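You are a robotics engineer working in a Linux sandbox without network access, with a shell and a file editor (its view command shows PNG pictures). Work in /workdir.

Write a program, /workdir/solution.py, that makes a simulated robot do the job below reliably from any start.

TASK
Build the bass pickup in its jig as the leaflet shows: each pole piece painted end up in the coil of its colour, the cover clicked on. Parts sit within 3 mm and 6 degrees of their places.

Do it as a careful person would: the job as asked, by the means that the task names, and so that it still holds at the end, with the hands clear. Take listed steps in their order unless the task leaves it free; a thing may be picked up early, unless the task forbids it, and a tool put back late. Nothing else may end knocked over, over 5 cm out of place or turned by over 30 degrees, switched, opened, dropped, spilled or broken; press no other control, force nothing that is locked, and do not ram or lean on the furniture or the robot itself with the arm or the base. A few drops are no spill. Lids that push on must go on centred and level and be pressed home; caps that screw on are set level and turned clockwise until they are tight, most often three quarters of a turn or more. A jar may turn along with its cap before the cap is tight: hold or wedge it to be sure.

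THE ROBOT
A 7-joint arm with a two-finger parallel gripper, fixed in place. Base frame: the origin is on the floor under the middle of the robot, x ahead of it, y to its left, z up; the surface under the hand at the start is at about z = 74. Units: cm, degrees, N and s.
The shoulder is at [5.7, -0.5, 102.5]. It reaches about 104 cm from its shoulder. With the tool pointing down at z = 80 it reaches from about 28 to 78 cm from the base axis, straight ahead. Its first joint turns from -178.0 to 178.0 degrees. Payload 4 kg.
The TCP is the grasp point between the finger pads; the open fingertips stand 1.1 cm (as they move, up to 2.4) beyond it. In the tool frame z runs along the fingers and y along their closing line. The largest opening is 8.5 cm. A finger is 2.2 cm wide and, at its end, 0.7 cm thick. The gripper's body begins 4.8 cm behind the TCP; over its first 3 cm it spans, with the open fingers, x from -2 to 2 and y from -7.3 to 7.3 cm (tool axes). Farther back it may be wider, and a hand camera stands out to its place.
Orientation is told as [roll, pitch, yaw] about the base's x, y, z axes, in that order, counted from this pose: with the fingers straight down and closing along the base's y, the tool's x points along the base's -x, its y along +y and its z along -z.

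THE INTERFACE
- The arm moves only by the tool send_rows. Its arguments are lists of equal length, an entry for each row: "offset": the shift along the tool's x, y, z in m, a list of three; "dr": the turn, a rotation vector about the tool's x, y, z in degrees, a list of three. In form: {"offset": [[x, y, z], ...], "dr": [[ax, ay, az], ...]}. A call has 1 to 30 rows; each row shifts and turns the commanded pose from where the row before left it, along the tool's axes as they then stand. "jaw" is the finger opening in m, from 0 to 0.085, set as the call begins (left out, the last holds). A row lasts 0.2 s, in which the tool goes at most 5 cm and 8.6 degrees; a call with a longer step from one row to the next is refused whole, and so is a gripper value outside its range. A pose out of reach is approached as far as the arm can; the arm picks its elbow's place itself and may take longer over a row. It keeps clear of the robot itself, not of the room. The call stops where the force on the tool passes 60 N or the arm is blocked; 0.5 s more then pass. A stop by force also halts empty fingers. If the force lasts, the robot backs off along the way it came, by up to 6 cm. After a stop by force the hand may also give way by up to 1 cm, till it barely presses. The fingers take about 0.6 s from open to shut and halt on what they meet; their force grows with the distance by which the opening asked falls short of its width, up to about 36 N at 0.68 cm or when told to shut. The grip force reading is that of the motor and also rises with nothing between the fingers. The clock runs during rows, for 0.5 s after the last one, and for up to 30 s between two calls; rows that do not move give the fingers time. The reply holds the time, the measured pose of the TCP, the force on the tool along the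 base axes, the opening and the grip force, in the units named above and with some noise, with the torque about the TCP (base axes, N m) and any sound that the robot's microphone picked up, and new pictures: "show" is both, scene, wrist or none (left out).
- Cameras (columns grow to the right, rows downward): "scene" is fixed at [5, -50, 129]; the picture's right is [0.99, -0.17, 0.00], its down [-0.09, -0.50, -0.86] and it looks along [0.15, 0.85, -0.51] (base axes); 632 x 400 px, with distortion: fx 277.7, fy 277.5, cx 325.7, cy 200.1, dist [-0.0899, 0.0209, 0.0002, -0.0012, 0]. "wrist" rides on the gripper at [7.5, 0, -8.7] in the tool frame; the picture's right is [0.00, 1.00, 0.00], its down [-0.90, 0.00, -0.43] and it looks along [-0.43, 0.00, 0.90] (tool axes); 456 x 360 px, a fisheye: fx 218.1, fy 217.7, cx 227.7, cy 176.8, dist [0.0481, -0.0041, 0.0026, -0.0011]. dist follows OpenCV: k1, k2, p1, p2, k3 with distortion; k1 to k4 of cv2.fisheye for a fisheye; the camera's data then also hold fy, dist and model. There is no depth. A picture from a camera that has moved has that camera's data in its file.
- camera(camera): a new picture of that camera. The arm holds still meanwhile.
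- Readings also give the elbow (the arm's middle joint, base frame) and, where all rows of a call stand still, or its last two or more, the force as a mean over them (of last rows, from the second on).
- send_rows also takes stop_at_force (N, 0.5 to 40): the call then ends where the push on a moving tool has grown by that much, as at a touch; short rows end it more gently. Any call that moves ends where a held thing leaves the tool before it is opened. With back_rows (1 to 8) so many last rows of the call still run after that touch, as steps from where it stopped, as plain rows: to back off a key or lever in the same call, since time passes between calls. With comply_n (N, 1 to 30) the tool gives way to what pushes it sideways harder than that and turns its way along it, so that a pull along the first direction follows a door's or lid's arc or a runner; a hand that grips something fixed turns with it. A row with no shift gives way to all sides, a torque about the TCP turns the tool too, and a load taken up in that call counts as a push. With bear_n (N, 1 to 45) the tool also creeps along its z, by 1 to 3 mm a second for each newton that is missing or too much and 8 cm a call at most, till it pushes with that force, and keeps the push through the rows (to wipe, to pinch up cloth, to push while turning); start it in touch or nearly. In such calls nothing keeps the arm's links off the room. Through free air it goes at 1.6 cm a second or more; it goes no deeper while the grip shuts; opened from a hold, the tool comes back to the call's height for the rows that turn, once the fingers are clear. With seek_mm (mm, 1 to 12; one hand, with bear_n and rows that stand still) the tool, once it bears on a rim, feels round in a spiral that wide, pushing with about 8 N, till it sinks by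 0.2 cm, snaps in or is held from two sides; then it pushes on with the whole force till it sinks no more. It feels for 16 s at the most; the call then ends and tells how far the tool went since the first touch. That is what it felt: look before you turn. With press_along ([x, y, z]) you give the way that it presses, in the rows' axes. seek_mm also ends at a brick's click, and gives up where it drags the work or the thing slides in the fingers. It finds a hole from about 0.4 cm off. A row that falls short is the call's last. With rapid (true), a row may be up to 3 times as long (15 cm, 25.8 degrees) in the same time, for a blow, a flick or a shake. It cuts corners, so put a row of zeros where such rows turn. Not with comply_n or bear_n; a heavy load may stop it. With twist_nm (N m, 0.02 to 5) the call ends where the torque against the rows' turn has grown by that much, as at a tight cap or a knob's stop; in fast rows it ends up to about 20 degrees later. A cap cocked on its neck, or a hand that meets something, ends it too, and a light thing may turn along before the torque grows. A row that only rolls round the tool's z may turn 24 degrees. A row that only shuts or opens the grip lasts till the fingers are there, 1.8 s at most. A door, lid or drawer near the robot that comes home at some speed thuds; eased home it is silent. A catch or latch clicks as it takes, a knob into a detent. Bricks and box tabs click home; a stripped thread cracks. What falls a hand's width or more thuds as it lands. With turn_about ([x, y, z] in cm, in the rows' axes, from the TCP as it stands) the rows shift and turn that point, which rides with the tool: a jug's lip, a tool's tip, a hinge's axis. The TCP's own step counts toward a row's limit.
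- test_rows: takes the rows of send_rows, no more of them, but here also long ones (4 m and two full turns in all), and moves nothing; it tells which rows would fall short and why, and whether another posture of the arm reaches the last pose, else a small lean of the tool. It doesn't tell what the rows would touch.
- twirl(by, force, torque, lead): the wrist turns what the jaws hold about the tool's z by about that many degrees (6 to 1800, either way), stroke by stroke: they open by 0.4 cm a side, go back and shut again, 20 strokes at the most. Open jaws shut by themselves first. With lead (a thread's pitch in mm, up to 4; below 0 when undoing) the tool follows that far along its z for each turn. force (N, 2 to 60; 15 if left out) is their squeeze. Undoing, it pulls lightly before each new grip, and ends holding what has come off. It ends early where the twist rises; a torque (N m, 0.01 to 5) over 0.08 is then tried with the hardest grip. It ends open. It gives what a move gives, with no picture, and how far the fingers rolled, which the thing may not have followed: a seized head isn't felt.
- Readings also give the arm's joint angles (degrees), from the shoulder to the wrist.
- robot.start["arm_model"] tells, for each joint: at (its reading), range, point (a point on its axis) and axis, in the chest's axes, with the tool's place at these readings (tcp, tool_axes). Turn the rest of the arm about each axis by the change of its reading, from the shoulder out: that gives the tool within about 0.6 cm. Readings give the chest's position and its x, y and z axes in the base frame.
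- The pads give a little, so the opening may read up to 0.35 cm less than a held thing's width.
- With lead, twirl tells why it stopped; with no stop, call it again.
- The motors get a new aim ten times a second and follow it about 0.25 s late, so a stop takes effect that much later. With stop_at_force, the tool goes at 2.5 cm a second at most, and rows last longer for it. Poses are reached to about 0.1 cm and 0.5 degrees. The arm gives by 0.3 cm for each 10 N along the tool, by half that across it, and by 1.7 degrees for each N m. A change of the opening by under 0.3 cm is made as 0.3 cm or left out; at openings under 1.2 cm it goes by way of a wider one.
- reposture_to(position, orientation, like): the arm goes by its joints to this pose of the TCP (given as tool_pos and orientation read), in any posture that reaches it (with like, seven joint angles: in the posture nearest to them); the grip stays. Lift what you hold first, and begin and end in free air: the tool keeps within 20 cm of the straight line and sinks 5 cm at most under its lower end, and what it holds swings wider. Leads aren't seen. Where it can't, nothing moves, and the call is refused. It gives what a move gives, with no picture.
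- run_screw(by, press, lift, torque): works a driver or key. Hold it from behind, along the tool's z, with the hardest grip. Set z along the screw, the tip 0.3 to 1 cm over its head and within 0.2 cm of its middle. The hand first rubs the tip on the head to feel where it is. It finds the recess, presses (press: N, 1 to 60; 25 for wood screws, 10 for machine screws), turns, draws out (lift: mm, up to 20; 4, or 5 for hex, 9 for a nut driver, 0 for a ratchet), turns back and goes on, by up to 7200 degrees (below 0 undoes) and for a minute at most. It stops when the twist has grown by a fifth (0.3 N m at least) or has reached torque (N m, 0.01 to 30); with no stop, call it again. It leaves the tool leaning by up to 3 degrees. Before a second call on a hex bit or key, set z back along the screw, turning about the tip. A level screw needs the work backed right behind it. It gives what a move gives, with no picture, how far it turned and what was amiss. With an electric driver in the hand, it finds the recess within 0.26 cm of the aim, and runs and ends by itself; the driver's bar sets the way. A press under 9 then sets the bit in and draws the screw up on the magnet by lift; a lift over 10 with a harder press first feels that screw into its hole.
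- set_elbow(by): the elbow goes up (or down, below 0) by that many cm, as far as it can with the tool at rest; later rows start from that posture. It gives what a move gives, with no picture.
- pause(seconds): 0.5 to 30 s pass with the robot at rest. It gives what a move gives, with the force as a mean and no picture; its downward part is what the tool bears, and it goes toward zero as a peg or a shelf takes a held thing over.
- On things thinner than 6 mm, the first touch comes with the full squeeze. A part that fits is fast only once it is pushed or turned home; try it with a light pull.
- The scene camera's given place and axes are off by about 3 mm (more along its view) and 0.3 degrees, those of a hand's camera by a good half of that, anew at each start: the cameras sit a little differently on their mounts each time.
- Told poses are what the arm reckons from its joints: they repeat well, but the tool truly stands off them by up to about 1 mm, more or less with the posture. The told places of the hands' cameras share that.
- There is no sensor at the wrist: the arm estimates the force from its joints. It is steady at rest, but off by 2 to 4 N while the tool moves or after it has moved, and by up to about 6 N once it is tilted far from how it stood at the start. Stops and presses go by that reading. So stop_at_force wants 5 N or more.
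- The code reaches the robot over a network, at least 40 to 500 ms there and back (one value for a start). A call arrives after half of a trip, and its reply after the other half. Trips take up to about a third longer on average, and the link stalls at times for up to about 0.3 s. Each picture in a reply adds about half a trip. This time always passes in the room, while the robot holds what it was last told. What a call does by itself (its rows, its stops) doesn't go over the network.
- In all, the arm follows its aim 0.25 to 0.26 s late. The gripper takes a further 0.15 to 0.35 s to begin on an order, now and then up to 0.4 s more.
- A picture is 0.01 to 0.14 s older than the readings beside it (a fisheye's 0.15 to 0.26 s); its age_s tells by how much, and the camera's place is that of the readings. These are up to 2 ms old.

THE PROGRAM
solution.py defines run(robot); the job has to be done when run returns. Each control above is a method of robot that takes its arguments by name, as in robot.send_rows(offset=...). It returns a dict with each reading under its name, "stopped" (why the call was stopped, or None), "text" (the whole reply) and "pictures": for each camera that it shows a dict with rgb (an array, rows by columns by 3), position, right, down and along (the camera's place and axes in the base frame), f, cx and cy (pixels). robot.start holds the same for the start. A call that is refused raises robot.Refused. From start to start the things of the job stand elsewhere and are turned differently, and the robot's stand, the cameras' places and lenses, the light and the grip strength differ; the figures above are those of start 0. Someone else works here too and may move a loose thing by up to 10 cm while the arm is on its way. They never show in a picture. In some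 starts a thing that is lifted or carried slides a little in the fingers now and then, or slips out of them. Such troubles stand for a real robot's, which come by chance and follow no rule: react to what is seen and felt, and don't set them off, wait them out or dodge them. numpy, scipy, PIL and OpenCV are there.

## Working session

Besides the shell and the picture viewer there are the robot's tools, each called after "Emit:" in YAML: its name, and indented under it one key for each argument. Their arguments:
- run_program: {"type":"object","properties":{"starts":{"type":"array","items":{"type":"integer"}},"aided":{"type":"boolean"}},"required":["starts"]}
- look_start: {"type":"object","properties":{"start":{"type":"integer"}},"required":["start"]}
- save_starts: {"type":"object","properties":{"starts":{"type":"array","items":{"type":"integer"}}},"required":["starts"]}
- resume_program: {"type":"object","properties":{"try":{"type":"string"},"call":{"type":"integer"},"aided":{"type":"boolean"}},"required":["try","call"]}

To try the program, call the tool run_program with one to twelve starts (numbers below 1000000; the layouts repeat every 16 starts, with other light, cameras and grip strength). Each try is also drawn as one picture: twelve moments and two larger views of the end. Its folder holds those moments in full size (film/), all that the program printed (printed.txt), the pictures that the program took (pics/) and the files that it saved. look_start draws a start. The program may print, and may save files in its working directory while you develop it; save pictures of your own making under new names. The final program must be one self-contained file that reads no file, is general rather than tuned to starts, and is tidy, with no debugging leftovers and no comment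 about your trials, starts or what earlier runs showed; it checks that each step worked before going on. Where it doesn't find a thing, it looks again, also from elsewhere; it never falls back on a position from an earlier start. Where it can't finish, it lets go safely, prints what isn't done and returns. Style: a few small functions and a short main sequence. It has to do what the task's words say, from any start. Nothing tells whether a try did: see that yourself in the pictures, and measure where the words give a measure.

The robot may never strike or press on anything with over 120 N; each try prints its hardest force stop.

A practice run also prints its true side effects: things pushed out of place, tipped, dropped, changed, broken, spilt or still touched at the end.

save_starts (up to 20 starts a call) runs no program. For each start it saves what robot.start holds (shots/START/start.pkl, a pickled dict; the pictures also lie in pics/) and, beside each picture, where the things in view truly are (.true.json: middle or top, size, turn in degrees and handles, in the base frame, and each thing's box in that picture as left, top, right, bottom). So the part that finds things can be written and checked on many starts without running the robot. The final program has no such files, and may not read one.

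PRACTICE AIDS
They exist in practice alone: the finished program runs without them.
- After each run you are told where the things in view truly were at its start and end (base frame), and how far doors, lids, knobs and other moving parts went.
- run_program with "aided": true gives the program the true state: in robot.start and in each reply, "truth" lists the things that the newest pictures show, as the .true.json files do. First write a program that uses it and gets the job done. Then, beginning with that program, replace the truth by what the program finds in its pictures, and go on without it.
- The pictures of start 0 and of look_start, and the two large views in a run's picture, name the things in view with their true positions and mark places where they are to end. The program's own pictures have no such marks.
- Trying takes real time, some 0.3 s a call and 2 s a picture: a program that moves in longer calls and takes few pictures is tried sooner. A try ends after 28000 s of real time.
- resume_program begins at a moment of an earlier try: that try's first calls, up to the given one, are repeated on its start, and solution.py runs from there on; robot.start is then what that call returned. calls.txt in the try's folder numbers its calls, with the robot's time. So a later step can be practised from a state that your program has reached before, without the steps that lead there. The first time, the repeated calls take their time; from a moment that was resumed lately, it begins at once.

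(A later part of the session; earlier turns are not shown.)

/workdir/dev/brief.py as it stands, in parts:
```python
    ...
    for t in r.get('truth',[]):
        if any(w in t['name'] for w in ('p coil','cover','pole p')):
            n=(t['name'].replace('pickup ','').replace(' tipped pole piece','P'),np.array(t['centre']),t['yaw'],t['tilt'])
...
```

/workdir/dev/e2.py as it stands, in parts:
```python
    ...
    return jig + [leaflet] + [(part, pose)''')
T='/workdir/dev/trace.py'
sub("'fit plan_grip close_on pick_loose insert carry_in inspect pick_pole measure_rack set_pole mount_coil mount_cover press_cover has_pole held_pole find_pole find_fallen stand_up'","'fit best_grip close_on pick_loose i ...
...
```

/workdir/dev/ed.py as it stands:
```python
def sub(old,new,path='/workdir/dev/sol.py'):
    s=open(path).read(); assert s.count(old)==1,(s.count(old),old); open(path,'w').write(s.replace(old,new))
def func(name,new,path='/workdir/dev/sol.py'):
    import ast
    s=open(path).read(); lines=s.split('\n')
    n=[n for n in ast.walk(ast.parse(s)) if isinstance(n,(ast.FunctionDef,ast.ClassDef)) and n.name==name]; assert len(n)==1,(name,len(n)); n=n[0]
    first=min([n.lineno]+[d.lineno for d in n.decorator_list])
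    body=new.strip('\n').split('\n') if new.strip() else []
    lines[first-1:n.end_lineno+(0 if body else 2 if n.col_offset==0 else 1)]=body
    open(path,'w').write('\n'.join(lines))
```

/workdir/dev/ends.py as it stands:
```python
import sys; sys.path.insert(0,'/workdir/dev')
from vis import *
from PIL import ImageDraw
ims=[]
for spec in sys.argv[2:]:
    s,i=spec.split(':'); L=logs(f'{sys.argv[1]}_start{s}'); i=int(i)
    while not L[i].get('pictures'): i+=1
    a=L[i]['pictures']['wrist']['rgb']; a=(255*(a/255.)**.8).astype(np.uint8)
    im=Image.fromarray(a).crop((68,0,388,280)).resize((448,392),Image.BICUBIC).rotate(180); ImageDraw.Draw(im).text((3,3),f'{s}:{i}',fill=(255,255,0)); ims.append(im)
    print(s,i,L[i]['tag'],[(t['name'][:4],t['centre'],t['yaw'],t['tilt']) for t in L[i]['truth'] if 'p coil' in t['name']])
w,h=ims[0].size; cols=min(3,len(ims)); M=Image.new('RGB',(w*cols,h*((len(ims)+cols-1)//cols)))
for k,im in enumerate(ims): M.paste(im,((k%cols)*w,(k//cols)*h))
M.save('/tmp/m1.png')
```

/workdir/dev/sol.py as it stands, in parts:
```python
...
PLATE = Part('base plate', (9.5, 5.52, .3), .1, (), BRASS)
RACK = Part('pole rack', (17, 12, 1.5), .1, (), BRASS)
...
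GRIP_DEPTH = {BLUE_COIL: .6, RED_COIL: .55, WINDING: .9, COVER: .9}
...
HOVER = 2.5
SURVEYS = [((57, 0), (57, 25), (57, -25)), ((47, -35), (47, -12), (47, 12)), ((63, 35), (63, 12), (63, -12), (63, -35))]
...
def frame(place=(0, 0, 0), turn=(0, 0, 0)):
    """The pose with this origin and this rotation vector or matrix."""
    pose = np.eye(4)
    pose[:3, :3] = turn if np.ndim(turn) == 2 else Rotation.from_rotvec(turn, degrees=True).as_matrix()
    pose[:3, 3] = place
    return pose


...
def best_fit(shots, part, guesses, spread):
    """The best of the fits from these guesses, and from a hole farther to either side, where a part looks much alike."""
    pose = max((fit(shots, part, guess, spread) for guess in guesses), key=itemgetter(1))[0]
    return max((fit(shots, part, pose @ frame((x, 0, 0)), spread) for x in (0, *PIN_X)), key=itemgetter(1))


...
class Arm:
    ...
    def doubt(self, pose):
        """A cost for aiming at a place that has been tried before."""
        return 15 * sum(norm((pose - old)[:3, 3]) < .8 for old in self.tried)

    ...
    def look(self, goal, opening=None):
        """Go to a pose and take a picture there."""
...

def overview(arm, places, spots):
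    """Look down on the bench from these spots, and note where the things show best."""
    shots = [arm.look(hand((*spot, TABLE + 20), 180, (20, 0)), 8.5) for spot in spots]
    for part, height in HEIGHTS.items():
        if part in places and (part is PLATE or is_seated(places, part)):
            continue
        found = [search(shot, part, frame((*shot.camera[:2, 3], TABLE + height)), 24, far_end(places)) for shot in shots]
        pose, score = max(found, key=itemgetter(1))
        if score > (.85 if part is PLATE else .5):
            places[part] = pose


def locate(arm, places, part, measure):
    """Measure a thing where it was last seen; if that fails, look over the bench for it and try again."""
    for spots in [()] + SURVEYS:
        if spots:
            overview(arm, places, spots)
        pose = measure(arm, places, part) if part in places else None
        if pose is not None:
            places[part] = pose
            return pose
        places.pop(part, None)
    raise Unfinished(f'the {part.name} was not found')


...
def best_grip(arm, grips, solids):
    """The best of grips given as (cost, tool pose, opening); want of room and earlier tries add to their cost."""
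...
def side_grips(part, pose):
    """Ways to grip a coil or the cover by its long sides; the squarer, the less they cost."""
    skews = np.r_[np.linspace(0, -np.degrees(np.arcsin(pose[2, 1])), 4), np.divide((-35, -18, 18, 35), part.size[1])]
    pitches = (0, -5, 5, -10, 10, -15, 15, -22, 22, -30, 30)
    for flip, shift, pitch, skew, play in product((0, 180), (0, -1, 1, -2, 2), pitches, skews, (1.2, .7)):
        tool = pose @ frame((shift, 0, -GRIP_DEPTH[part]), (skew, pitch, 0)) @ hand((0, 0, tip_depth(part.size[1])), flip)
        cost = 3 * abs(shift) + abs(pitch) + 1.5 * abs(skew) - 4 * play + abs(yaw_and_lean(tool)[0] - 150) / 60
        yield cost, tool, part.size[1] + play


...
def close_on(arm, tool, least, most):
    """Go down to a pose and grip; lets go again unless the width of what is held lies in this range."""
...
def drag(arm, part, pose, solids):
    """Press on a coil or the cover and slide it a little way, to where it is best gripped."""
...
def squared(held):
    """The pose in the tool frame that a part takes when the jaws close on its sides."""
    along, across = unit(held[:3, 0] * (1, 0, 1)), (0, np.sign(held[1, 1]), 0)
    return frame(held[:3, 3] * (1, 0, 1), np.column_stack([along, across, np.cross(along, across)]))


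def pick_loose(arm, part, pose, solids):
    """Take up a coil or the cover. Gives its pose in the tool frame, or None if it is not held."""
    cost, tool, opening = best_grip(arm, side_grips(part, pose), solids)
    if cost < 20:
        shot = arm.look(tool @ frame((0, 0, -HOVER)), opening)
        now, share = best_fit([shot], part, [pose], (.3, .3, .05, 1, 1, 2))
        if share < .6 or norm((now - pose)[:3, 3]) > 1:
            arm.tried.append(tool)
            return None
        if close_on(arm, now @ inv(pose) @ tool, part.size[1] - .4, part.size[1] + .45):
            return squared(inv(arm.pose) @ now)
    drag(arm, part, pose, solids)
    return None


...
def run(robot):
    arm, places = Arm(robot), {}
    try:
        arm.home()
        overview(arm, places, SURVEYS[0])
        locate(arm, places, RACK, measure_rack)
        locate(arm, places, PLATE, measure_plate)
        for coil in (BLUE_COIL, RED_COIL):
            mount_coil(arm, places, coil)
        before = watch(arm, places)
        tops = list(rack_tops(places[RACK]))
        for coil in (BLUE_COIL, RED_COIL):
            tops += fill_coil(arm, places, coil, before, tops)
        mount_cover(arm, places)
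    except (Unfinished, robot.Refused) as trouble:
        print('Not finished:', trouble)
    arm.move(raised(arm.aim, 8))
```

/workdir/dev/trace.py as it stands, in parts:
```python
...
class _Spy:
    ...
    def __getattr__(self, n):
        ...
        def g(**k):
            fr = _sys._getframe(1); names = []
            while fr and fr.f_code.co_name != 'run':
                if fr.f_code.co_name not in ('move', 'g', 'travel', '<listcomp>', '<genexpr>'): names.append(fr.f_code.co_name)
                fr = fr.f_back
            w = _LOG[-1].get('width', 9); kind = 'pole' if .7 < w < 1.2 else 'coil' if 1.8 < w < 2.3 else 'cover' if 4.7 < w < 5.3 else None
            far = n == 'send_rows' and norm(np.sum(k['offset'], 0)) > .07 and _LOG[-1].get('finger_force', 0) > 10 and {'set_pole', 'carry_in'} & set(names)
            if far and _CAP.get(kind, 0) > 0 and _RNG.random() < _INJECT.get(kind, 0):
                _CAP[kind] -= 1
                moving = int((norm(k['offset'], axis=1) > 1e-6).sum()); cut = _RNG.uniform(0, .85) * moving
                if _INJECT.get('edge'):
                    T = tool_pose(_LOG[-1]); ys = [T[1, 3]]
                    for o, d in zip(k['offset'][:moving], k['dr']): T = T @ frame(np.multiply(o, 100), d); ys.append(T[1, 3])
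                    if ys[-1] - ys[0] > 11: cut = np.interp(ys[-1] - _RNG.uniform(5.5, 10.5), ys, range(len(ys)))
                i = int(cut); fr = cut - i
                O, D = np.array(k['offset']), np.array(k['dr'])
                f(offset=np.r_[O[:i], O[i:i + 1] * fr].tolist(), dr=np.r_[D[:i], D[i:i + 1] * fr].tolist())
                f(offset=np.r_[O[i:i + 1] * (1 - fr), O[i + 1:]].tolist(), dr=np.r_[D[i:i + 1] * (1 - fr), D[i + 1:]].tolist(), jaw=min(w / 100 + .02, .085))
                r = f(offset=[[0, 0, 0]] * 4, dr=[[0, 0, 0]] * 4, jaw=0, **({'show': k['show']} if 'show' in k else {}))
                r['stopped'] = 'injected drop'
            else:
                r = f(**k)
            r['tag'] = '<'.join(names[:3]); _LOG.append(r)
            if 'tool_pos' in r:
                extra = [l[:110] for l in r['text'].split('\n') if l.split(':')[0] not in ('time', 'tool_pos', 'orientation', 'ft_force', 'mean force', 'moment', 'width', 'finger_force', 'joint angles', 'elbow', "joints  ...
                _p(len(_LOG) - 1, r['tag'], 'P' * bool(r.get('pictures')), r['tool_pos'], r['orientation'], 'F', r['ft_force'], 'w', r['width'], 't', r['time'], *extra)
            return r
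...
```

```bash
cd /workdir/dev && sed -i "s/('p coil','cover','pole p')/('p coil','cover','pole p','base plate')/" brief.py && python3 brief.py 025_start112 20 135 | sed 's/best_grip  -> [^;]*; //g; s/pickup //g' | cut -c1-250; sed -i "s/if 'p coil' in t\['name'\]\]/if 'p coil' in t['name'] or 'cover' in t['name']]/" ends.py; python3 ends.py 025 97:124 97:136 112:58 112:66 112:84 112:100
```

```text
21 look<carry_in<mount_coil 72.31 -6.97 83.35 w 0.0 injected drop  |  [blue coil [71.8, -15.9, 76.9] -71 t30] [cover [75.7, -23.8, 75.6] -78 t0]
23 jaws<let_go<carry_in 72.31 -6.97 83.36 w 0.99   | 
28 look<view<measure_loose 64.44 -7.81 84.32 w 8.51   | measure_coil blue coil -> None
34 look<view<measure_loose 63.08 -17.29 84.57 w 8.48   | measure_coil blue coil -> (71.85 -16.28 77.47 yaw -71.1 tilt 28.9) ; best_grip  -> 3.92 (71.55 -16.14 79.62 yaw -71.8 tilt 24.1) 3.32
38 jaws<close_on<pick_loose 71.61 -16.21 79.62 w 2.11   | close_on  -> True ; pick_loose blue coil -> (0.96 0.00 1.94 yaw 0.0 tilt 4.8)
41 look<carry_in<mount_coil 72.34 -5.87 83.29 w 0.0 injected drop  |  [blue coil [72.0, -13.5, 77.8] -76 t16] [cover [75.8, -24.1, 75.6] -77 t0]
43 jaws<let_go<carry_in 72.34 -5.86 83.29 w 0.99   | 
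47 look<view<measure_loose 63.17 -14.59 85.64 w 8.51   | measure_coil blue coil -> (72.03 -13.72 78.33 yaw -75.1 tilt 15.0) ; best_grip  -> -4.04 (72.09 -14.19 80.09 yaw -75.1 tilt 15.0) 3.32
51 jaws<close_on<pick_loose 72.15 -14.19 80.12 w 2.11   | close_on  -> True ; pick_loose blue coil -> (0.01 0.00 1.77 yaw 0.0 tilt 0.0)
54 look<carry_in<mount_coil 72.33 -7.01 83.31 w 0.0 injected drop  |  [blue coil [73.1, -6.5, 78.1] -90 t68]
56 jaws<let_go<carry_in 72.33 -7.01 83.31 w 0.99   | 
63 look<view<measure_loose 63.72 -6.04 84.05 w 8.51   | measure_coil blue coil -> (73.54 -6.45 77.67 yaw 90.2 tilt 90.0) ; best_grip  -> -3.80 (72.84 -6.42 80.27 yaw -89.8 tilt 0.7) 2.60
67 jaws<close_on<pick_loose 72.87 -6.11 80.21 w 1.68   | close_on  -> True ; pick_loose fallen coil -> (-0.04 0.00 1.64 yaw 180.0 tilt 0.1) [blue coil [72.9, -6.5, 78.2] -90 t79]
73 jaws<let_go<set_down 57.71 0.96 77.18 w 2.32   |  [blue coil [58.1, 3.9, 75.1] -3 t90] [base plate [69.8, -7.0, 77.4] -90 t4]
74 let_go<set_down<right_co 57.75 -0.58 78.51 w 2.32   | right_coil blue coil -> None
82 look<view<measure_loose 53.03 -0.15 82.99 w 8.51   | measure_coil blue coil -> (58.31 4.56 74.89 yaw 177.5 tilt 90.0) ; best_grip  -> -4.34 (58.28 3.86 77.49 yaw -2.5 tilt 0.1) 2.60
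87 jaws<close_on<pick_loose 58.67 3.78 77.55 w 1.41   | close_on  -> True ; pick_loose fallen coil -> (-0.07 -0.00 1.51 yaw -180.0 tilt 0.1)
93 jaws<let_go<set_down 57.76 1.06 77.06 w 2.37   |  [blue coil [57.3, 2.7, 75.2] -2 t36]
94 let_go<set_down<right_co 57.77 -0.49 78.39 w 2.32   | right_coil blue coil -> None [blue coil [57.3, 2.3, 74.7] 2 t0]
101 look<view<measure_loose 52.26 6.28 82.25 w 8.48   | measure_coil blue coil -> (57.41 2.32 75.34 yaw 2.2 tilt 0.8) ; best_grip  -> -4.26 (57.41 2.29 77.16 yaw 2.2 tilt 0.8) 3.32
106 jaws<close_on<pick_loose 57.38 2.25 77.1 w 2.08   | close_on  -> True ; pick_loose blue coil -> (0.03 -0.00 1.78 yaw 0.0 tilt 0.1)
109 look<carry_in<mount_coil 72.26 -6.96 83.3 w 0.0 injected drop  |  [blue coil [58.2, 2.0, 74.7] -15 t0]
111 jaws<let_go<carry_in 72.26 -6.96 83.3 w 0.99   |  [red coil [64.3, -24.6, 75.5] -80 t0]
119 look<view<measure_loose 63.07 -8.31 82.34 w 8.51   | measure_coil blue coil -> None [redP [74.1, 12.1, 75.8] -90 t0]
129 look<view<measure_loose 52.36 -1.83 82.41 w 8.51   | measure_coil blue coil -> (58.35 1.99 75.34 yaw -14.6 tilt 0.4) ; best_grip  -> -4.54 (58.36 1.98 77.17 yaw -14.6 tilt 0.4) 3.32
134 jaws<close_on<pick_loose 58.46 1.97 77.14 w 2.08   | close_on  -> True ; pick_loose blue coil -> (-0.12 0.00 1.81 yaw -0.0 tilt 0.1)
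97 125 look<view<measure_loose [('red ', [64.8, -1.9, 77.6], 90.0, 0), ('blue', [67.1, -1.9, 77.6], -90.0, 0), ('pick', [73.2, -8.5, 76.1], -103.0, 32)]Traceback (most recent call last):
  File "/workdir/dev/ends.py", line 7, in <module>
    while not L[i].get('pictures'): i+=1
              ~^^^
IndexError: list index out of range
```

View /tmp/m1.png

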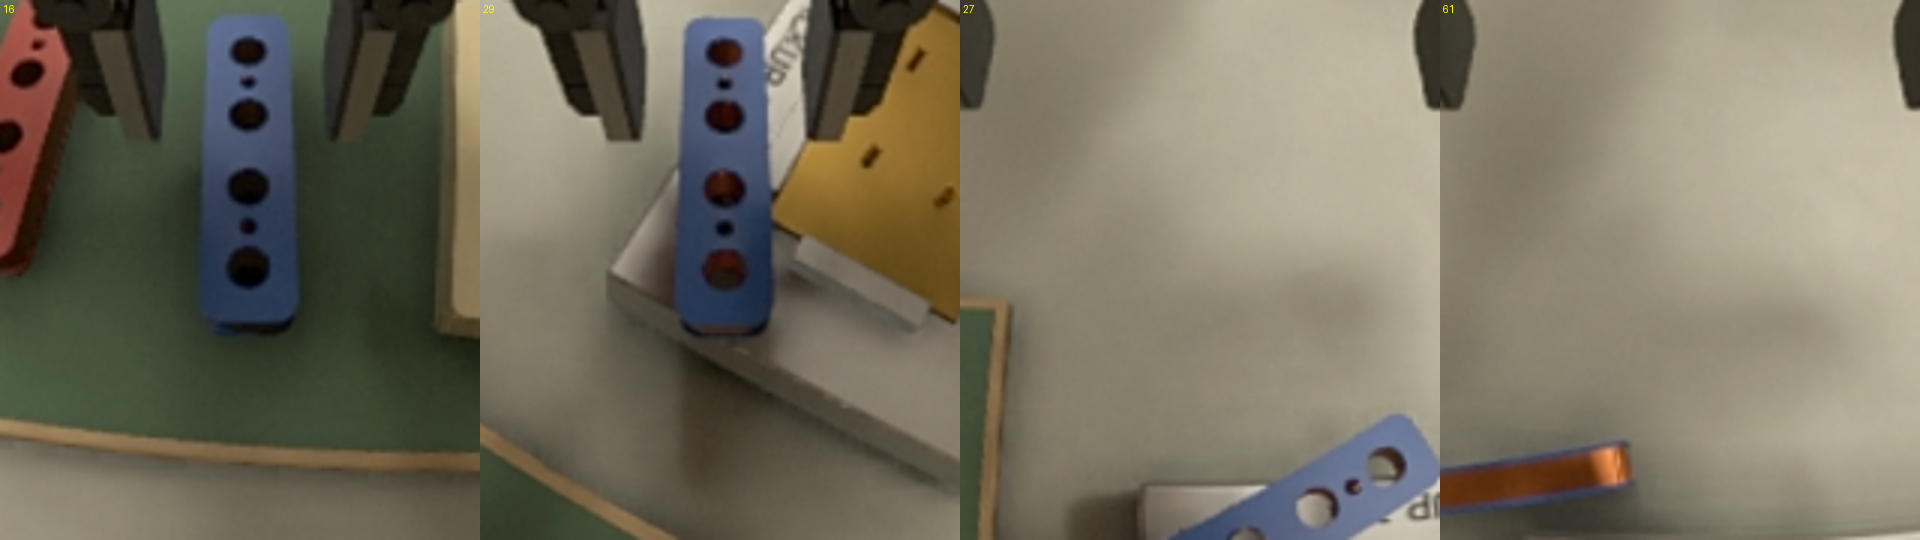

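```bash
cd /workdir/dev && python3 ends.py 025 97:124 97:126 97:127 >/dev/null; awk '/^12[5-9] |^13[0-9] /{p=1} p' ../runs/025_start97/trace.txt | grep -v "search [rbp]" | cut -c1-100 | head -48
```

```text
125 look<view<measure_loose P [59.52, -1.9, 87.04] [-0.2, 0.0, 179.6] F [-0.5, -0.8, -0.8] w 8.53 t 
    search cover -> (65.21 -2.34 75.40 yaw 90.0 tilt 0.0) 0.32
    search cover -> (67.21 0.86 76.10 yaw 0.0 tilt 0.0) 0.33
    search cover -> (66.81 -11.54 76.80 yaw 0.0 tilt 0.0) 0.28
    search cover -> (66.81 -11.14 77.50 yaw 0.0 tilt 0.0) 0.27
    search cover -> (65.61 -1.14 78.20 yaw 90.0 tilt 0.0) 0.28
    search cover -> (66.41 -10.34 78.90 yaw 0.0 tilt 0.0) 0.25
    search cover -> (66.41 -9.94 79.60 yaw 0.0 tilt 0.0) 0.23
    search cover -> (64.01 -3.54 80.30 yaw 90.0 tilt 0.0) 0.25
    fit cover -> (65.26 -2.32 76.10 yaw 90.4 tilt 24.3) 0.39
    fit cover -> (67.23 1.18 74.48 yaw -1.7 tilt 16.8) 0.33
    fit cover -> (66.78 -11.03 77.33 yaw -1.0 tilt 8.6) 0.27
    fit cover -> (66.73 -11.08 77.69 yaw 0.2 tilt 5.8) 0.25
    fit cover -> (65.39 -1.34 78.20 yaw 88.8 tilt 6.1) 0.22
    fit cover -> (66.43 -10.23 79.43 yaw -0.3 tilt 6.0) 0.25
    fit cover -> (66.43 -9.85 80.25 yaw 1.5 tilt 10.7) 0.24
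    fit cover -> (64.33 -3.49 81.47 yaw 91.7 tilt 46.7) 0.25
    fit cover -> (65.26 -2.32 76.14 yaw 90.4 tilt 24.5) 0.39
    fit cover -> (65.31 -4.41 76.65 yaw 90.7 tilt 26.2) 0.27
    fit cover -> (65.18 -0.43 74.82 yaw 88.1 tilt 18.0) 0.33
126 look<overview<locate P [57.05, -0.02, 94.04] [0.2, 20.0, 179.9] F [0.5, 0.6, -0.7] w 8.53 t 265.
127 look<overview<locate P [57.08, 25.02, 93.98] [0.2, 19.9, 180.0] F [0.4, 0.4, -1.1] w 8.53 t 268.
128 look<overview<locate P [57.05, -25.08, 93.91] [-0.2, 19.7, 179.9] F [-1.1, 0.8, -1.2] w 8.53 t 2
    search cover -> (62.30 19.07 76.40 yaw 85.0 tilt 0.0) 0.36
    search cover -> (61.93 16.92 76.40 yaw 85.0 tilt 0.0) 0.39
    search cover -> (71.97 -7.25 76.40 yaw 75.0 tilt 0.0) 0.34
129 look<overview<locate P [47.04, -34.98, 93.94] [-0.1, 19.8, 180.0] F [0.3, 0.0, -0.4] w 8.53 t 27
130 look<overview<locate P [47.04, -12.06, 93.96] [0.0, 19.8, 180.0] F [-0.6, -0.4, -1.0] w 8.53 t 2
131 look<overview<locate P [47.05, 11.99, 93.96] [-0.2, 20.1, 179.9] F [-0.1, 0.2, -0.8] w 8.53 t 27
    search cover -> (65.14 -31.51 76.40 yaw 0.0 tilt 0.0) 0.24
    search cover -> (65.53 11.79 76.40 yaw 175.0 tilt 0.0) 0.26
    search cover -> (61.89 19.05 76.40 yaw 85.0 tilt 0.0) 0.34
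132 look<overview<locate P [63.04, 34.99, 93.98] [0.0, 19.9, 179.9] F [0.9, -0.9, -0.4] w 8.53 t 281
133 look<overview<locate P [63.02, 12.03, 94.04] [-0.1, 20.0, 179.9] F [1.5, 0.2, -0.5] w 8.53 t 283
134 look<overview<locate P [63.08, -11.99, 94.06] [0.0, 20.0, 180.0] F [0.4, -0.1, -0.4] w 8.53 t 28
135 look<overview<locate P [63.06, -34.95, 94.07] [0.0, 20.0, -180.0] F [0.5, 0.2, 0.1] w 8.53 t 288
    search cover -> (61.90 16.89 76.40 yaw 85.0 tilt 0.0) 0.35
    search cover -> (70.68 22.30 76.40 yaw 85.0 tilt 0.0) 0.33
    search cover -> (71.90 -7.71 76.40 yaw 75.0 tilt 0.0) 0.41
    search cover -> (78.32 -20.67 76.40 yaw 90.0 tilt 0.0) 0.31
136   [63.06, -34.93, 102.07] [0.1, 20.0, -180.0] F [-0.9, 0.6, -1.4] w 8.53 t 289.6
```

View /tmp/m1.png

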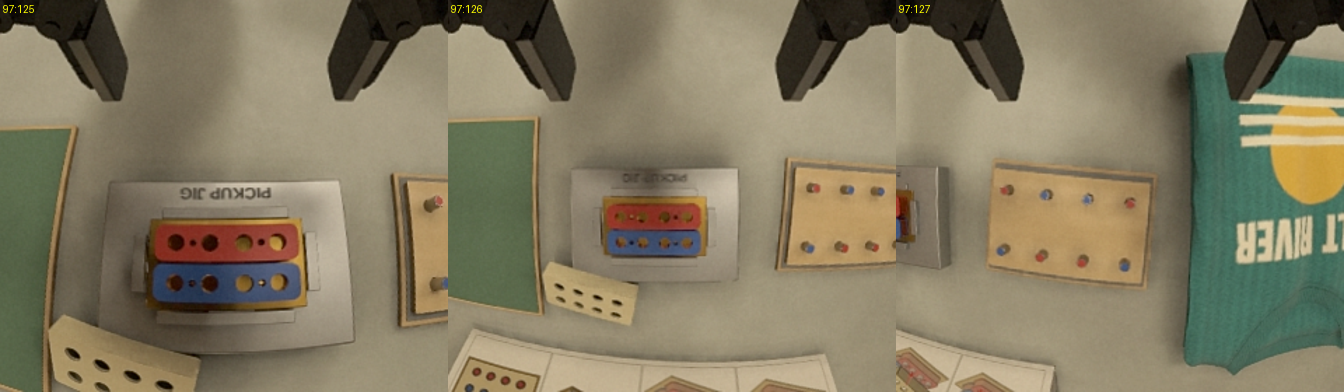

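```bash
cd /workdir/dev && for s in 97 112 114 115 117 121 124 118; do echo == $s; python3 brief.py 025_start$s | sed 's/pickup //g' | python3 -c "
import sys,re
last=''
for l in sys.stdin:
    l=l.strip(); i=l.split()[0]
    tr=' '.join(re.findall(r'\[(?:blue coil|red coil|cover) \[[^]]*\][^]]*\]',l))
    ev=[m for m in re.findall(r'drag \w+|right_coil|close_on  -> False|measure_coil \w+ coil -> None|inspect [\w ]+ -> False|injected|left th|insert  -> False',l)]
    b=re.findall(r'best_grip  -> ([-\d.inf]+)',l)
    if ev or (tr and 'insert' not in l and 'let_go<carry' not in l and int(i)>18): print(i,*ev,tr,end=' | ')
print()
" | cut -c1-1500; done
```

```text
== 97
21 injected [blue coil [64.7, -7.3, 78.0] -55 t0] | 55 left th [red coil [59.9, -12.2, 74.7] 163 t0] | 72 injected [red coil [62.0, -8.1, 77.3] 134 t0] | 85 injected [red coil [63.2, -5.0, 77.8] 107 t12] | 121 injected [cover [73.2, -8.5, 76.1] -103 t32] | 
== 112
21 injected [blue coil [71.8, -15.9, 76.9] -71 t30] [cover [75.7, -23.8, 75.6] -78 t0] | 28 measure_coil blue coil -> None  | 41 injected [blue coil [72.0, -13.5, 77.8] -76 t16] [cover [75.8, -24.1, 75.6] -77 t0] | 54 injected [blue coil [73.1, -6.5, 78.1] -90 t68] | 67 [blue coil [72.9, -6.5, 78.2] -90 t79] | 73 [blue coil [58.1, 3.9, 75.1] -3 t90] | 74 right_coil  | 93 [blue coil [57.3, 2.7, 75.2] -2 t36] | 94 right_coil [blue coil [57.3, 2.3, 74.7] 2 t0] | 109 injected [blue coil [58.2, 2.0, 74.7] -15 t0] | 119 measure_coil blue coil -> None  | 162 insert  -> False [blue coil [72.4, -6.9, 77.5] -90 t15] | 170 inspect red coil -> False  | 178 drag red [red coil [70.1, -6.4, 77.9] -89 t4] | 186 drag red [red coil [68.3, -6.4, 77.9] -88 t0] [blue coil [72.5, -6.6, 77.3] -94 t0] | 219 injected [cover [73.9, -17.3, 76.9] -81 t15] | 236 insert  -> False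 [red coil [70.6, -7.4, 77.6] -90 t6] [blue coil [72.8, -7.1, 77.3] -90 t0] [cover [70.9, -7.6, 78.8] -90 t1] | 242 insert  -> False [red coil [70.6, -7.7, 77.6] -90 t6] [cover [70.8, -7.9, 78.8] -93 t1] | 248 insert  -> False [blue coil [72.8, -6.7, 77.3] -90 t0] | 252 inspect cover -> False  | 263 insert  -> False  | 269 insert  -> False [cover [71.1, -8.0, 78.8] -92 t1] | 275 insert  -> False [cover [70.6, -7.7, 78.8] -94 t1] | 279 inspect cover -> False  | 293 insert  -> False  | 297 insert  -> False  | 303 insert  -> False [blue coil [72.5, -7.1, 77.3] -86 t0] | 307 inspect cover -> False  | 322 inspect cover -> False  | 334 
== 114
21 injected [blue coil [68.9, -4.1, 77.6] 100 t13] | 34 injected [blue coil [68.4, 2.9, 77.9] 90 t162] | 46 left th [blue coil [70.4, 2.8, 78.1] 95 t54] | 52 measure_coil blue coil -> None  | 66 [blue coil [76.9, 3.6, 74.7] 85 t180] | 69 injected [blue coil [69.3, 3.1, 78.0] 89 t180] | 105 injected [red coil [56.4, -6.2, 74.7] -178 t0] | 143 drag cover [cover [64.8, -10.6, 75.6] 179 t0] | 154 injected [cover [65.2, -5.5, 77.3] 144 t26] | 167 injected [cover [65.7, -1.2, 78.6] 113 t18] | 195 [cover [66.1, 3.0, 77.8] 89 t0] | 196 left th  | 
== 115
21 injected [blue coil [67.1, -1.0, 76.9] -90 t28] | 30 measure_coil blue coil -> None  | 41 left th [blue coil [67.1, -1.3, 76.8] -89 t21] | 54 injected [blue coil [66.7, 2.9, 78.0] -92 t0] | 84 injected [red coil [63.7, 6.1, 78.1] 90 t33] | 120 injected [cover [69.0, 2.6, 78.4] 82 t18] | 133 injected [cover [69.6, 4.2, 78.3] 77 t20] | 163 [cover [66.0, 8.0, 77.8] 90 t0] | 164 left th  | 
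== 117
27 injected [blue coil [72.1, 0.4, 77.9] -88 t4] | 61 injected [red coil [68.0, -2.1, 77.6] -89 t6] | 97 injected [cover [73.3, -5.7, 77.2] -90 t33] | 137 [cover [71.1, 3.0, 77.8] -90 t0] | 138 left th  | 
== 121
25 injected [blue coil [61.5, -8.4, 77.8] -49 t16] | 38 injected [blue coil [61.4, -6.3, 78.0] -55 t5] | 68 injected [red coil [57.8, -9.4, 77.3] -49 t0] | 81 injected [red coil [57.5, -6.6, 77.5] -78 t8] | 134 [cover [61.1, -2.0, 77.8] -90 t0] | 
== 124
19 left th  | 32 injected [blue coil [71.4, -14.1, 77.6] -89 t16] | 45 injected [blue coil [71.9, -9.6, 77.9] -89 t4] | 75 injected [red coil [67.5, -12.3, 77.5] -87 t6] | 111 drag cover [cover [74.4, -25.6, 75.6] 96 t0] | 123 injected [cover [71.3, -15.5, 77.3] 98 t31] | 157 left th  | 
== 118
21 injected [blue coil [71.6, -21.3, 74.7] -2 t180] | 36 drag blue [blue coil [71.8, -23.5, 74.7] 0 t180] | 48 [red coil [71.6, -32.5, 75.5] -94 t0] | 71 injected [red coil [70.7, -21.0, 76.8] -80 t32] | 76 measure_coil red coil -> None  | 88 close_on  -> False [red coil [73.0, -21.1, 76.8] -89 t31] | 94 drag red  | 105 injected [red coil [71.8, -21.1, 76.8] -81 t31] | 117 close_on  -> False [red coil [73.4, -21.1, 76.8] -84 t31] | 123 drag red  | 134 injected [red coil [70.1, -21.2, 76.7] -60 t31] | 139 measure_coil red coil -> None  | 173 [cover [77.4, -35.4, 75.6] 60 t0] | 175 drag cover [cover [74.6, -32.6, 75.6] 62 t0] | 186 drag cover [cover [70.9, -29.2, 75.6] 66 t0] | 197 injected [cover [70.8, -20.5, 77.3] 73 t24] | 214 injected [cover [70.8, -15.6, 78.3] 86 t11] | 
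```

```bash
cd /workdir/dev && python3 - <<'E'
from ed import *
sub("def overview(arm, places, spots):","def overview(arm, places, spots, wanted):")
sub("        if score > (.85 if part is PLATE else .5):","        if score > (.85 if part is PLATE else .25 if part is wanted else .5):")
sub('''        if spots:
            overview(arm, places, spots)
        pose =''','''        if spots:
            overview(arm, places, spots, part)
        pose =''')
sub('''            overview(arm, places, spots)
        plane =''','''            overview(arm, places, spots, RACK)
        plane =''')
sub("        overview(arm, places, SURVEYS[0])\n","")
sub("part.size[1] - .4, part.size[1] + .45)","part.size[1] - .4, part.size[1] + .22)")
T='/workdir/dev/trace.py'
sub("""                f(offset=np.r_[O[i:i + 1] * (1 - fr), O[i + 1:]].tolist(), dr=np.r_[D[i:i + 1] * (1 - fr), D[i + 1:]].tolist(), jaw=min(w / 100 + .02, .085))""",
"""                f(offset=np.r_[O[i:i + 1] * (1 - fr), O[i + 1:i + 5]].tolist(), dr=np.r_[D[i:i + 1] * (1 - fr), D[i + 1:i + 5]].tolist(), jaw=min(w / 100 + .02, .085))""",T)
E
grep -A9 "^8[3] " ../runs/025_start118/trace.txt | grep -v "^    fit" | cut -c1-200;  awk '/^8[4-9] |^9[0-4] /' ../runs/025_start118/trace.txt | cut -c1-170; grep "jaws<close_on<pick_loose" ../runs/02[0-5]*/trace.txt | sed 's/.* w //' | cut -d' ' -f1 | sort -n | uniq -c | awk '{printf "%s:%s ",$2,$1}'
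```

```text
83 look<pick_loose<mount_coil  [69.95, -23.65, 83.32] [-14.1, -31.3, 100.5] F [1.6, 0.8, -0.3] w 8.53 t 222.4
84 look<pick_loose<mount_coil P [69.93, -23.58, 81.12] [-13.9, -31.1, 100.2] F [2.8, 0.9, 1.6] w 3.39 t 224.2
85 close_on<pick_loose<mount_coil  [70.38, -22.36, 79.05] [-14.5, -31.1, 100.1] F [2.7, -0.4, 1.7] w 3.36 t 227.2
86 jaws<close_on<pick_loose  [70.44, -22.49, 79.29] [-14.7, -31.0, 100.1] F [2.4, -2.0, 4.2] w 0.0 t 229.1
87 jaws<close_on<pick_loose  [70.35, -22.4, 79.05] [-14.7, -31.0, 100.1] F [2.2, -0.2, 1.0] w 3.39 t 231.0
88 close_on<pick_loose<mount_coil  [69.94, -23.63, 81.08] [-14.1, -31.0, 100.3] F [2.3, 1.2, 0.3] w 3.39 t 232.1
84 look<pick_loose<mount_coil P [69.93, -23.58, 81.12] [-13.9, -31.1, 100.2] F [2.8, 0.9, 1.6] w 3.39 t 224.2
85 close_on<pick_loose<mount_coil  [70.38, -22.36, 79.05] [-14.5, -31.1, 100.1] F [2.7, -0.4, 1.7] w 3.36 t 227.2
86 jaws<close_on<pick_loose  [70.44, -22.49, 79.29] [-14.7, -31.0, 100.1] F [2.4, -2.0, 4.2] w 0.0 t 229.1
87 jaws<close_on<pick_loose  [70.35, -22.4, 79.05] [-14.7, -31.0, 100.1] F [2.2, -0.2, 1.0] w 3.39 t 231.0
88 close_on<pick_loose<mount_coil  [69.94, -23.63, 81.08] [-14.1, -31.0, 100.3] F [2.3, 1.2, 0.3] w 3.39 t 232.1
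89 drag<pick_loose<mount_coil  [70.02, -23.55, 83.25] [-14.0, -30.9, 100.3] F [4.5, -1.0, 1.3] w 3.39 t 239.3
90 drag<pick_loose<mount_coil  [70.67, -21.28, 83.27] [0.0, 0.0, -169.5] F [2.5, -0.8, 0.3] w 3.39 t 243.1
91 drag<pick_loose<mount_coil  [70.63, -21.26, 81.39] [0.0, 0.0, -169.6] F [1.6, 0.0, -0.1] w 0.0 t 244.2
92 drag<pick_loose<mount_coil  [70.67, -21.31, 79.34] [0.0, 0.0, -169.6] F [1.6, -1.5, 1.0] w 0.0 t 249.1
93 drag<pick_loose<mount_coil  [65.15, -21.37, 76.38] [0.2, 0.6, -169.6] F [7.9, -1.4, 6.4] w 0.0 t 254.1
94 drag<pick_loose<mount_coil  [64.72, -21.34, 78.31] [0.2, 0.1, -169.6] F [1.0, 1.4, -0.6] w 0.0 t 255.4
0.0:2 1.41:1 1.68:1 2.06:2 2.07:14 2.08:33 2.09:25 2.11:21 2.12:21 2.13:17 2.15:2 3.39:2 5.07:8 5.08:25 5.09:9 5.11:7 5.12:9 5.13:1 5.15:1 5.16:2 5.17:2 
```

```bash
cd /workdir/dev && python3 - <<'E'
from ed import *
sub('''        tool = pose @ frame((shift, 0, -GRIP_DEPTH[part]), (skew, pitch, 0))''','''        depth = GRIP_DEPTH[part] + .006 * part.size[1] * abs(skew)
        tool = pose @ frame((shift, 0, -depth), (skew, pitch, 0))''')
func('pick_loose','''
def pick_loose(arm, part, pose, solids):
    """Take up a coil or the cover. Gives its pose in the tool frame, or None if it is not held."""
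    cost, tool, opening = best_grip(arm, side_grips(part, pose), solids)
    if cost + arm.doubt(pose) > 20:
        return drag(arm, part, pose, solids)
    arm.tried.append(pose)
    shot = arm.look(tool @ frame((0, 0, -HOVER)), opening)
    now, share = best_fit([shot], part, [pose], (.3, .3, .05, 1, 1, 2))
    unmoved = share > .6 and norm((now - pose)[:3, 3]) < 1
    if unmoved and close_on(arm, now @ inv(pose) @ tool, part.size[1] - .4, part.size[1] + .22):
        return squared(inv(arm.pose) @ now)
    return None
''')
E
cd ..; ./mk "skip=1"; tail -3 runs/023_start112/calls.txt; tail -2 runs/023_start115/calls.txt;  tail -2 runs/023_start117/calls.txt; tail -2 runs/023_start121/calls.txt; tail -2 runs/023_start97/calls.txt; tail -2 runs/023_start113/calls.txt
```

```text
54 144.6 s send_rows
55 149.2 s send_rows
56 152.0 s send_rows
45 121.1 s send_rows
46 123.5 s send_rows
79 209.3 s send_rows
80 211.3 s send_rows
91 218.0 s send_rows
92 221.7 s send_rows
115 237.7 s send_rows
116 238.8 s send_rows
140 297.8 s send_rows
141 299.1 s send_rows
```

Emit:
resume_program:
  try: "023_start112"
  call: 40
  aided: true

```text
start 112: the program crashed; ended at 102 s after 0 calls; force stops 0; side effects: none; picture: runs/026_start112/film.png
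truly, at the start (base frame, cm): red pickup coil middle [64.3, -24.6, 75.5], turned -80.0 degrees; red tipped pole piece middle [68.1, 20.1, 75.8], turned -90.0 degrees; red tipped pole piece middle [68.1, 8.1, 75.8], turned -90.0 degrees; red tipped pole piece middle [74.1, 16.1, 75.8], turned -90.0 degrees; red tipped pole piece middle [74.1, 12.1, 75.8], turned -90.0 degrees; blue pickup coil middle [69.5, -27.5, 75.5], turned -86.0 degrees; blue tipped pole piece middle [68.1, 16.1, 75.8], turned -90.0 degrees; blue tipped pole piece middle [68.1, 12.1, 75.8], turned -90.0 degrees; blue tipped pole piece middle [74.1, 20.1, 75.8], turned -90.0 degrees; pickup cover middle [75.5, -23.1, 75.6], turned -84.0 degrees; pickup base plate middle [71.0, -7.0, 77.2], turned -90.0 degrees; pickup jig middle [71.0, -7.0, 75.6], turned -90.0 degrees; coil board middle [71.0, -27.0, 74.4], turned -90.0 degrees; pole rack middle [71.1, 14.1, 74.7], turned -90.0 degrees
truly, at the end (base frame, cm): red pickup coil middle [64.3, -24.6, 75.5], turned -80.0 degrees; blue pickup coil middle [71.9, -17.8, 75.1], turned -175.0 degrees; blue tipped pole piece middle [74.1, 8.1, 75.8], turned -90.0 degrees; pickup cover middle [75.7, -23.7, 75.6], turned -82.0 degrees; pickup base plate middle [71.0, -7.0, 77.2], turned -90.0 degrees; pickup jig middle [71.0, -7.0, 75.6], turned -90.0 degrees; coil board middle [71.0, -27.0, 74.4], turned -90.0 degrees; pickup leaflet middle [96.7, -6.2, 87.3], turned -89.0 degrees; pole rack middle [71.1, 14.1, 74.7], turned -90.0 degrees
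Traceback (most recent call last):
  File "solution.py", line 1007, in run
    _RNG = np.random.default_rng(int(robot.start['pictures']['wrist']['rgb'].sum()))
                                     ~~~~~~~~~~~~~~~~~~~~~~~^^^^^^^^^
KeyError: 'wrist'
```

Emit:
resume_program:
  try: "023_start115"
  call: 28
  aided: true

```text
start 115: the program crashed; ended at 77 s after 0 calls; force stops 0; side effects: none; picture: runs/027_start115/film.png
truly, at the start (base frame, cm): red pickup coil middle [57.2, -8.8, 75.5], turned 115.0 degrees; blue pickup coil middle [66.5, -11.3, 75.5], turned -63.0 degrees; pickup cover middle [75.1, -7.4, 75.6], turned 72.0 degrees; pole rack middle [66.3, 29.9, 74.7], turned -94.0 degrees
truly, at the end (base frame, cm): red pickup coil middle [57.2, -8.8, 75.5], turned 115.0 degrees; red tipped pole piece middle [63.7, 36.1, 75.8], turned -94.0 degrees; red tipped pole piece middle [63.0, 24.1, 75.8], turned -94.0 degrees; red tipped pole piece middle [69.5, 31.7, 75.8], turned -94.0 degrees; red tipped pole piece middle [69.2, 27.7, 75.8], turned -94.0 degrees; blue pickup coil middle [67.4, -1.8, 77.0], turned -52.0 degrees; blue tipped pole piece middle [63.5, 32.1, 75.8], turned -94.0 degrees; blue tipped pole piece middle [63.2, 28.1, 75.8], turned -94.0 degrees; blue tipped pole piece middle [69.7, 35.7, 75.8], turned -94.0 degrees; blue tipped pole piece middle [69.0, 23.7, 75.8], turned -94.0 degrees; pickup cover middle [75.1, -7.4, 75.6], turned 72.0 degrees; pickup base plate middle [66.0, 8.0, 77.2], turned -90.0 degrees; pickup jig middle [66.0, 8.0, 75.6], turned -90.0 degrees; pole rack middle [66.3, 29.9, 74.7], turned -94.0 degrees; coil board middle [66.0, -12.0, 74.4], turned -90.0 degrees; pickup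 leaflet middle [90.6, 10.3, 87.3], turned -88.0 degrees
Traceback (most recent call last):
  File "solution.py", line 1007, in run
    _RNG = np.random.default_rng(int(robot.start['pictures']['wrist']['rgb'].sum()))
                                     ~~~~~~~~~~~~~~~~~~~~~~~^^^^^^^^^
KeyError: 'wrist'
```

Emit:
resume_program:
  try: "023_start117"
  call: 63
  aided: true

```text
start 117: the program crashed; ended at 161 s after 0 calls; force stops 0; side effects: none; picture: runs/028_start117/film.png
truly, at the start (base frame, cm): red pickup coil middle [63.5, -16.5, 75.5], turned -94.0 degrees; blue pickup coil middle [69.5, -17.5, 75.5], turned -86.0 degrees; pickup cover middle [77.0, -17.0, 75.6], turned -95.0 degrees; pole rack middle [71.5, 24.8, 74.7], turned -96.0 degrees
truly, at the end (base frame, cm): red pickup coil middle [63.6, -17.2, 75.5], turned -93.0 degrees; blue pickup coil middle [64.1, -6.0, 75.1], turned -78.0 degrees; pickup cover middle [77.1, -17.3, 75.6], turned -94.0 degrees; pickup base plate middle [71.0, 3.0, 77.2], turned -90.0 degrees; pickup jig middle [71.0, 3.0, 75.6], turned -90.0 degrees; coil board middle [71.1, -17.5, 74.4], turned -89.0 degrees; pole rack middle [71.5, 24.8, 74.7], turned -96.0 degrees; pickup leaflet middle [94.7, 0.3, 87.3], turned -87.0 degrees
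Traceback (most recent call last):
  File "solution.py", line 1007, in run
    _RNG = np.random.default_rng(int(robot.start['pictures']['wrist']['rgb'].sum()))
                                     ~~~~~~~~~~~~~~~~~~~~~~~^^^^^^^^^
KeyError: 'wrist'
```

Emit:
resume_program:
  try: "023_start97"
  call: 46
  aided: true

```text
start 97: the program crashed; ended at 115 s after 0 calls; force stops 0; side effects: none; picture: runs/029_start97/film.png
truly, at the start (base frame, cm): red pickup coil middle [60.1, -13.3, 75.1], turned 174.0 degrees; red tipped pole piece middle [63.8, 25.7, 75.8], turned -95.0 degrees; blue pickup coil middle [58.5, -21.3, 75.5], turned 35.0 degrees; blue tipped pole piece middle [63.5, 21.7, 75.8], turned -95.0 degrees; blue tipped pole piece middle [69.8, 25.1, 75.8], turned -95.0 degrees; pickup cover middle [73.4, -17.7, 75.6], turned -30.0 degrees
truly, at the end (base frame, cm): red pickup coil middle [60.1, -13.4, 75.1], turned 176.0 degrees; red tipped pole piece middle [63.8, 25.7, 75.8], turned -95.0 degrees; red tipped pole piece middle [62.7, 13.7, 75.8], turned -95.0 degrees; blue pickup coil middle [65.0, -11.1, 74.7], turned 0.0 degrees; blue tipped pole piece middle [63.5, 21.7, 75.8], turned -95.0 degrees; blue tipped pole piece middle [63.1, 17.7, 75.8], turned -95.0 degrees; blue tipped pole piece middle [69.8, 25.1, 75.8], turned -95.0 degrees; blue tipped pole piece middle [68.7, 13.2, 75.8], turned -95.0 degrees; pickup cover middle [73.4, -17.7, 75.6], turned -30.0 degrees; coil board middle [66.0, -22.0, 74.4], turned -90.0 degrees; pickup base plate middle [66.0, -2.0, 77.2], turned -90.0 degrees; pickup jig middle [66.0, -2.0, 75.6], turned -90.0 degrees; pickup leaflet middle [91.2, -4.1, 87.3], turned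 -93.0 degrees; pole rack middle [66.3, 19.4, 74.7], turned -95.0 degrees
Traceback (most recent call last):
  File "solution.py", line 1007, in run
    _RNG = np.random.default_rng(int(robot.start['pictures']['wrist']['rgb'].sum()))
                                     ~~~~~~~~~~~~~~~~~~~~~~~^^^^^^^^^
KeyError: 'wrist'
```

Emit:
resume_program:
  try: "023_start113"
  call: 85
  aided: true

```text
start 113: the program crashed; ended at 196 s after 0 calls; force stops 0; side effects: none; picture: runs/030_start113/film.png
truly, at the start (base frame, cm): red pickup coil middle [60.1, -13.3, 75.1], turned 174.0 degrees; red tipped pole piece middle [63.8, 25.7, 75.8], turned -95.0 degrees; red tipped pole piece middle [62.7, 13.7, 75.8], turned -95.0 degrees; red tipped pole piece middle [69.4, 21.1, 75.8], turned -95.0 degrees; red tipped pole piece middle [69.1, 17.2, 75.8], turned -95.0 degrees; blue pickup coil middle [58.5, -21.3, 75.5], turned 35.0 degrees; blue tipped pole piece middle [63.5, 21.7, 75.8], turned -95.0 degrees; blue tipped pole piece middle [63.1, 17.7, 75.8], turned -95.0 degrees; blue tipped pole piece middle [69.8, 25.1, 75.8], turned -95.0 degrees; blue tipped pole piece middle [68.7, 13.2, 75.8], turned -95.0 degrees; pickup cover middle [73.4, -17.7, 75.6], turned -30.0 degrees; pickup base plate middle [66.0, -2.0, 77.2], turned -90.0 degrees; pickup jig middle [66.0, -2.0, 75.6], turned -90.0 degrees; coil board middle [66.0, -22.0, 74.4], turned -90.0 degrees; pole rack middle [66.3, 19.4, 74.7], turned -95.0 degrees; pickup leaflet middle [91.2, -4.1, 87.3], turned -93.0 degrees
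truly, at the end (base frame, cm): red pickup coil middle [60.1, -12.5, 74.7], turned -174.0 degrees; red tipped pole piece middle [63.8, 25.7, 75.8], turned -95.0 degrees; red tipped pole piece middle [62.7, 13.7, 75.8], turned -95.0 degrees; red tipped pole piece middle [69.4, 21.1, 75.8], turned -95.0 degrees; red tipped pole piece middle [69.1, 17.2, 75.8], turned -95.0 degrees; blue pickup coil middle [68.8, -12.1, 74.7], turned -3.0 degrees; blue tipped pole piece middle [63.5, 21.7, 75.8], turned -95.0 degrees; blue tipped pole piece middle [63.1, 17.7, 75.8], turned -95.0 degrees; blue tipped pole piece middle [69.8, 25.1, 75.8], turned -95.0 degrees; blue tipped pole piece middle [68.7, 13.2, 75.8], turned -95.0 degrees; pickup cover middle [74.3, -18.1, 75.6], turned -39.0 degrees; pickup base plate middle [66.0, -2.0, 77.2], turned -90.0 degrees; pickup jig middle [66.0, -2.0, 75.6], turned -90.0 degrees; coil board middle [66.0, -22.0, 74.4], turned -90.0 degrees; pickup leaflet middle [91.2, -4.1, 87.3], turned -93.0 degrees; pole rack middle [66.3, 19.4, 74.7], turned -95.0 degrees
Traceback (most recent call last):
  File "solution.py", line 1007, in run
    _RNG = np.random.default_rng(int(robot.start['pictures']['wrist']['rgb'].sum()))
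                                     ~~~~~~~~~~~~~~~~~~~~~~~^^^^^^^^^
KeyError: 'wrist'
```

```bash
cd /workdir/dev && sed -i "s/int(robot.start\['pictures'\]\['wrist'\]\['rgb'\].sum())/int(robot.start['pictures']['wrist']['rgb'].sum()) if 'wrist' in robot.start.get('pictures', {}) else 1/" trace.py && cd .. && ./mk "skip=1" && grep -n "_RNG = " solution.py
```

```text
1007:    _RNG = np.random.default_rng(int(robot.start['pictures']['wrist']['rgb'].sum()) if 'wrist' in robot.start.get('pictures', {}) else 1)
```

Emit:
resume_program:
  try: "023_start112"
  call: 40
  aided: true

```text
start 112: the program ran to its end; ended at 329 s after 108 calls; force stops 0; side effects: none; picture: runs/031_start112/film.png
truly, at the start (base frame, cm): red pickup coil middle [64.3, -24.6, 75.5], turned -80.0 degrees; red tipped pole piece middle [68.1, 20.1, 75.8], turned -90.0 degrees; red tipped pole piece middle [68.1, 8.1, 75.8], turned -90.0 degrees; red tipped pole piece middle [74.1, 16.1, 75.8], turned -90.0 degrees; red tipped pole piece middle [74.1, 12.1, 75.8], turned -90.0 degrees; blue pickup coil middle [69.5, -27.5, 75.5], turned -86.0 degrees; blue tipped pole piece middle [68.1, 16.1, 75.8], turned -90.0 degrees; blue tipped pole piece middle [68.1, 12.1, 75.8], turned -90.0 degrees; blue tipped pole piece middle [74.1, 20.1, 75.8], turned -90.0 degrees; pickup cover middle [75.5, -23.1, 75.6], turned -84.0 degrees; pickup base plate middle [71.0, -7.0, 77.2], turned -90.0 degrees; pickup jig middle [71.0, -7.0, 75.6], turned -90.0 degrees; coil board middle [71.0, -27.0, 74.4], turned -90.0 degrees; pole rack middle [71.1, 14.1, 74.7], turned -90.0 degrees
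truly, at the end (base frame, cm): red pickup coil middle [69.9, -7.0, 77.6], turned -90.0 degrees; red tipped pole piece middle [68.1, 20.1, 75.8], turned -90.0 degrees; red tipped pole piece middle [68.1, 8.1, 75.8], turned -90.0 degrees; red tipped pole piece middle [74.1, 16.1, 75.8], turned -90.0 degrees; red tipped pole piece middle [74.1, 12.1, 75.8], turned -90.0 degrees; blue pickup coil middle [72.2, -7.0, 77.6], turned 90.0 degrees; blue tipped pole piece middle [68.1, 16.1, 75.8], turned -90.0 degrees; blue tipped pole piece middle [68.1, 12.1, 75.8], turned -90.0 degrees; blue tipped pole piece middle [74.1, 20.1, 75.8], turned -90.0 degrees; blue tipped pole piece middle [74.1, 8.1, 75.8], turned -90.0 degrees; pickup cover middle [71.0, -7.0, 77.8], turned -90.0 degrees; pickup base plate middle [71.0, -7.0, 77.2], turned -90.0 degrees; pickup jig middle [71.0, -7.0, 75.6], turned -90.0 degrees; pole rack middle [71.1, 14.1, 74.7], turned -90.0 degrees; pickup leaflet middle [96.7, -6.2, 87.3], turned -89.0 degrees; coil board middle [71.0, -27.0, 74.4], turned -90.0 degrees
seeks 0 sounds [(105, 'snap')] [] cpu 25
```

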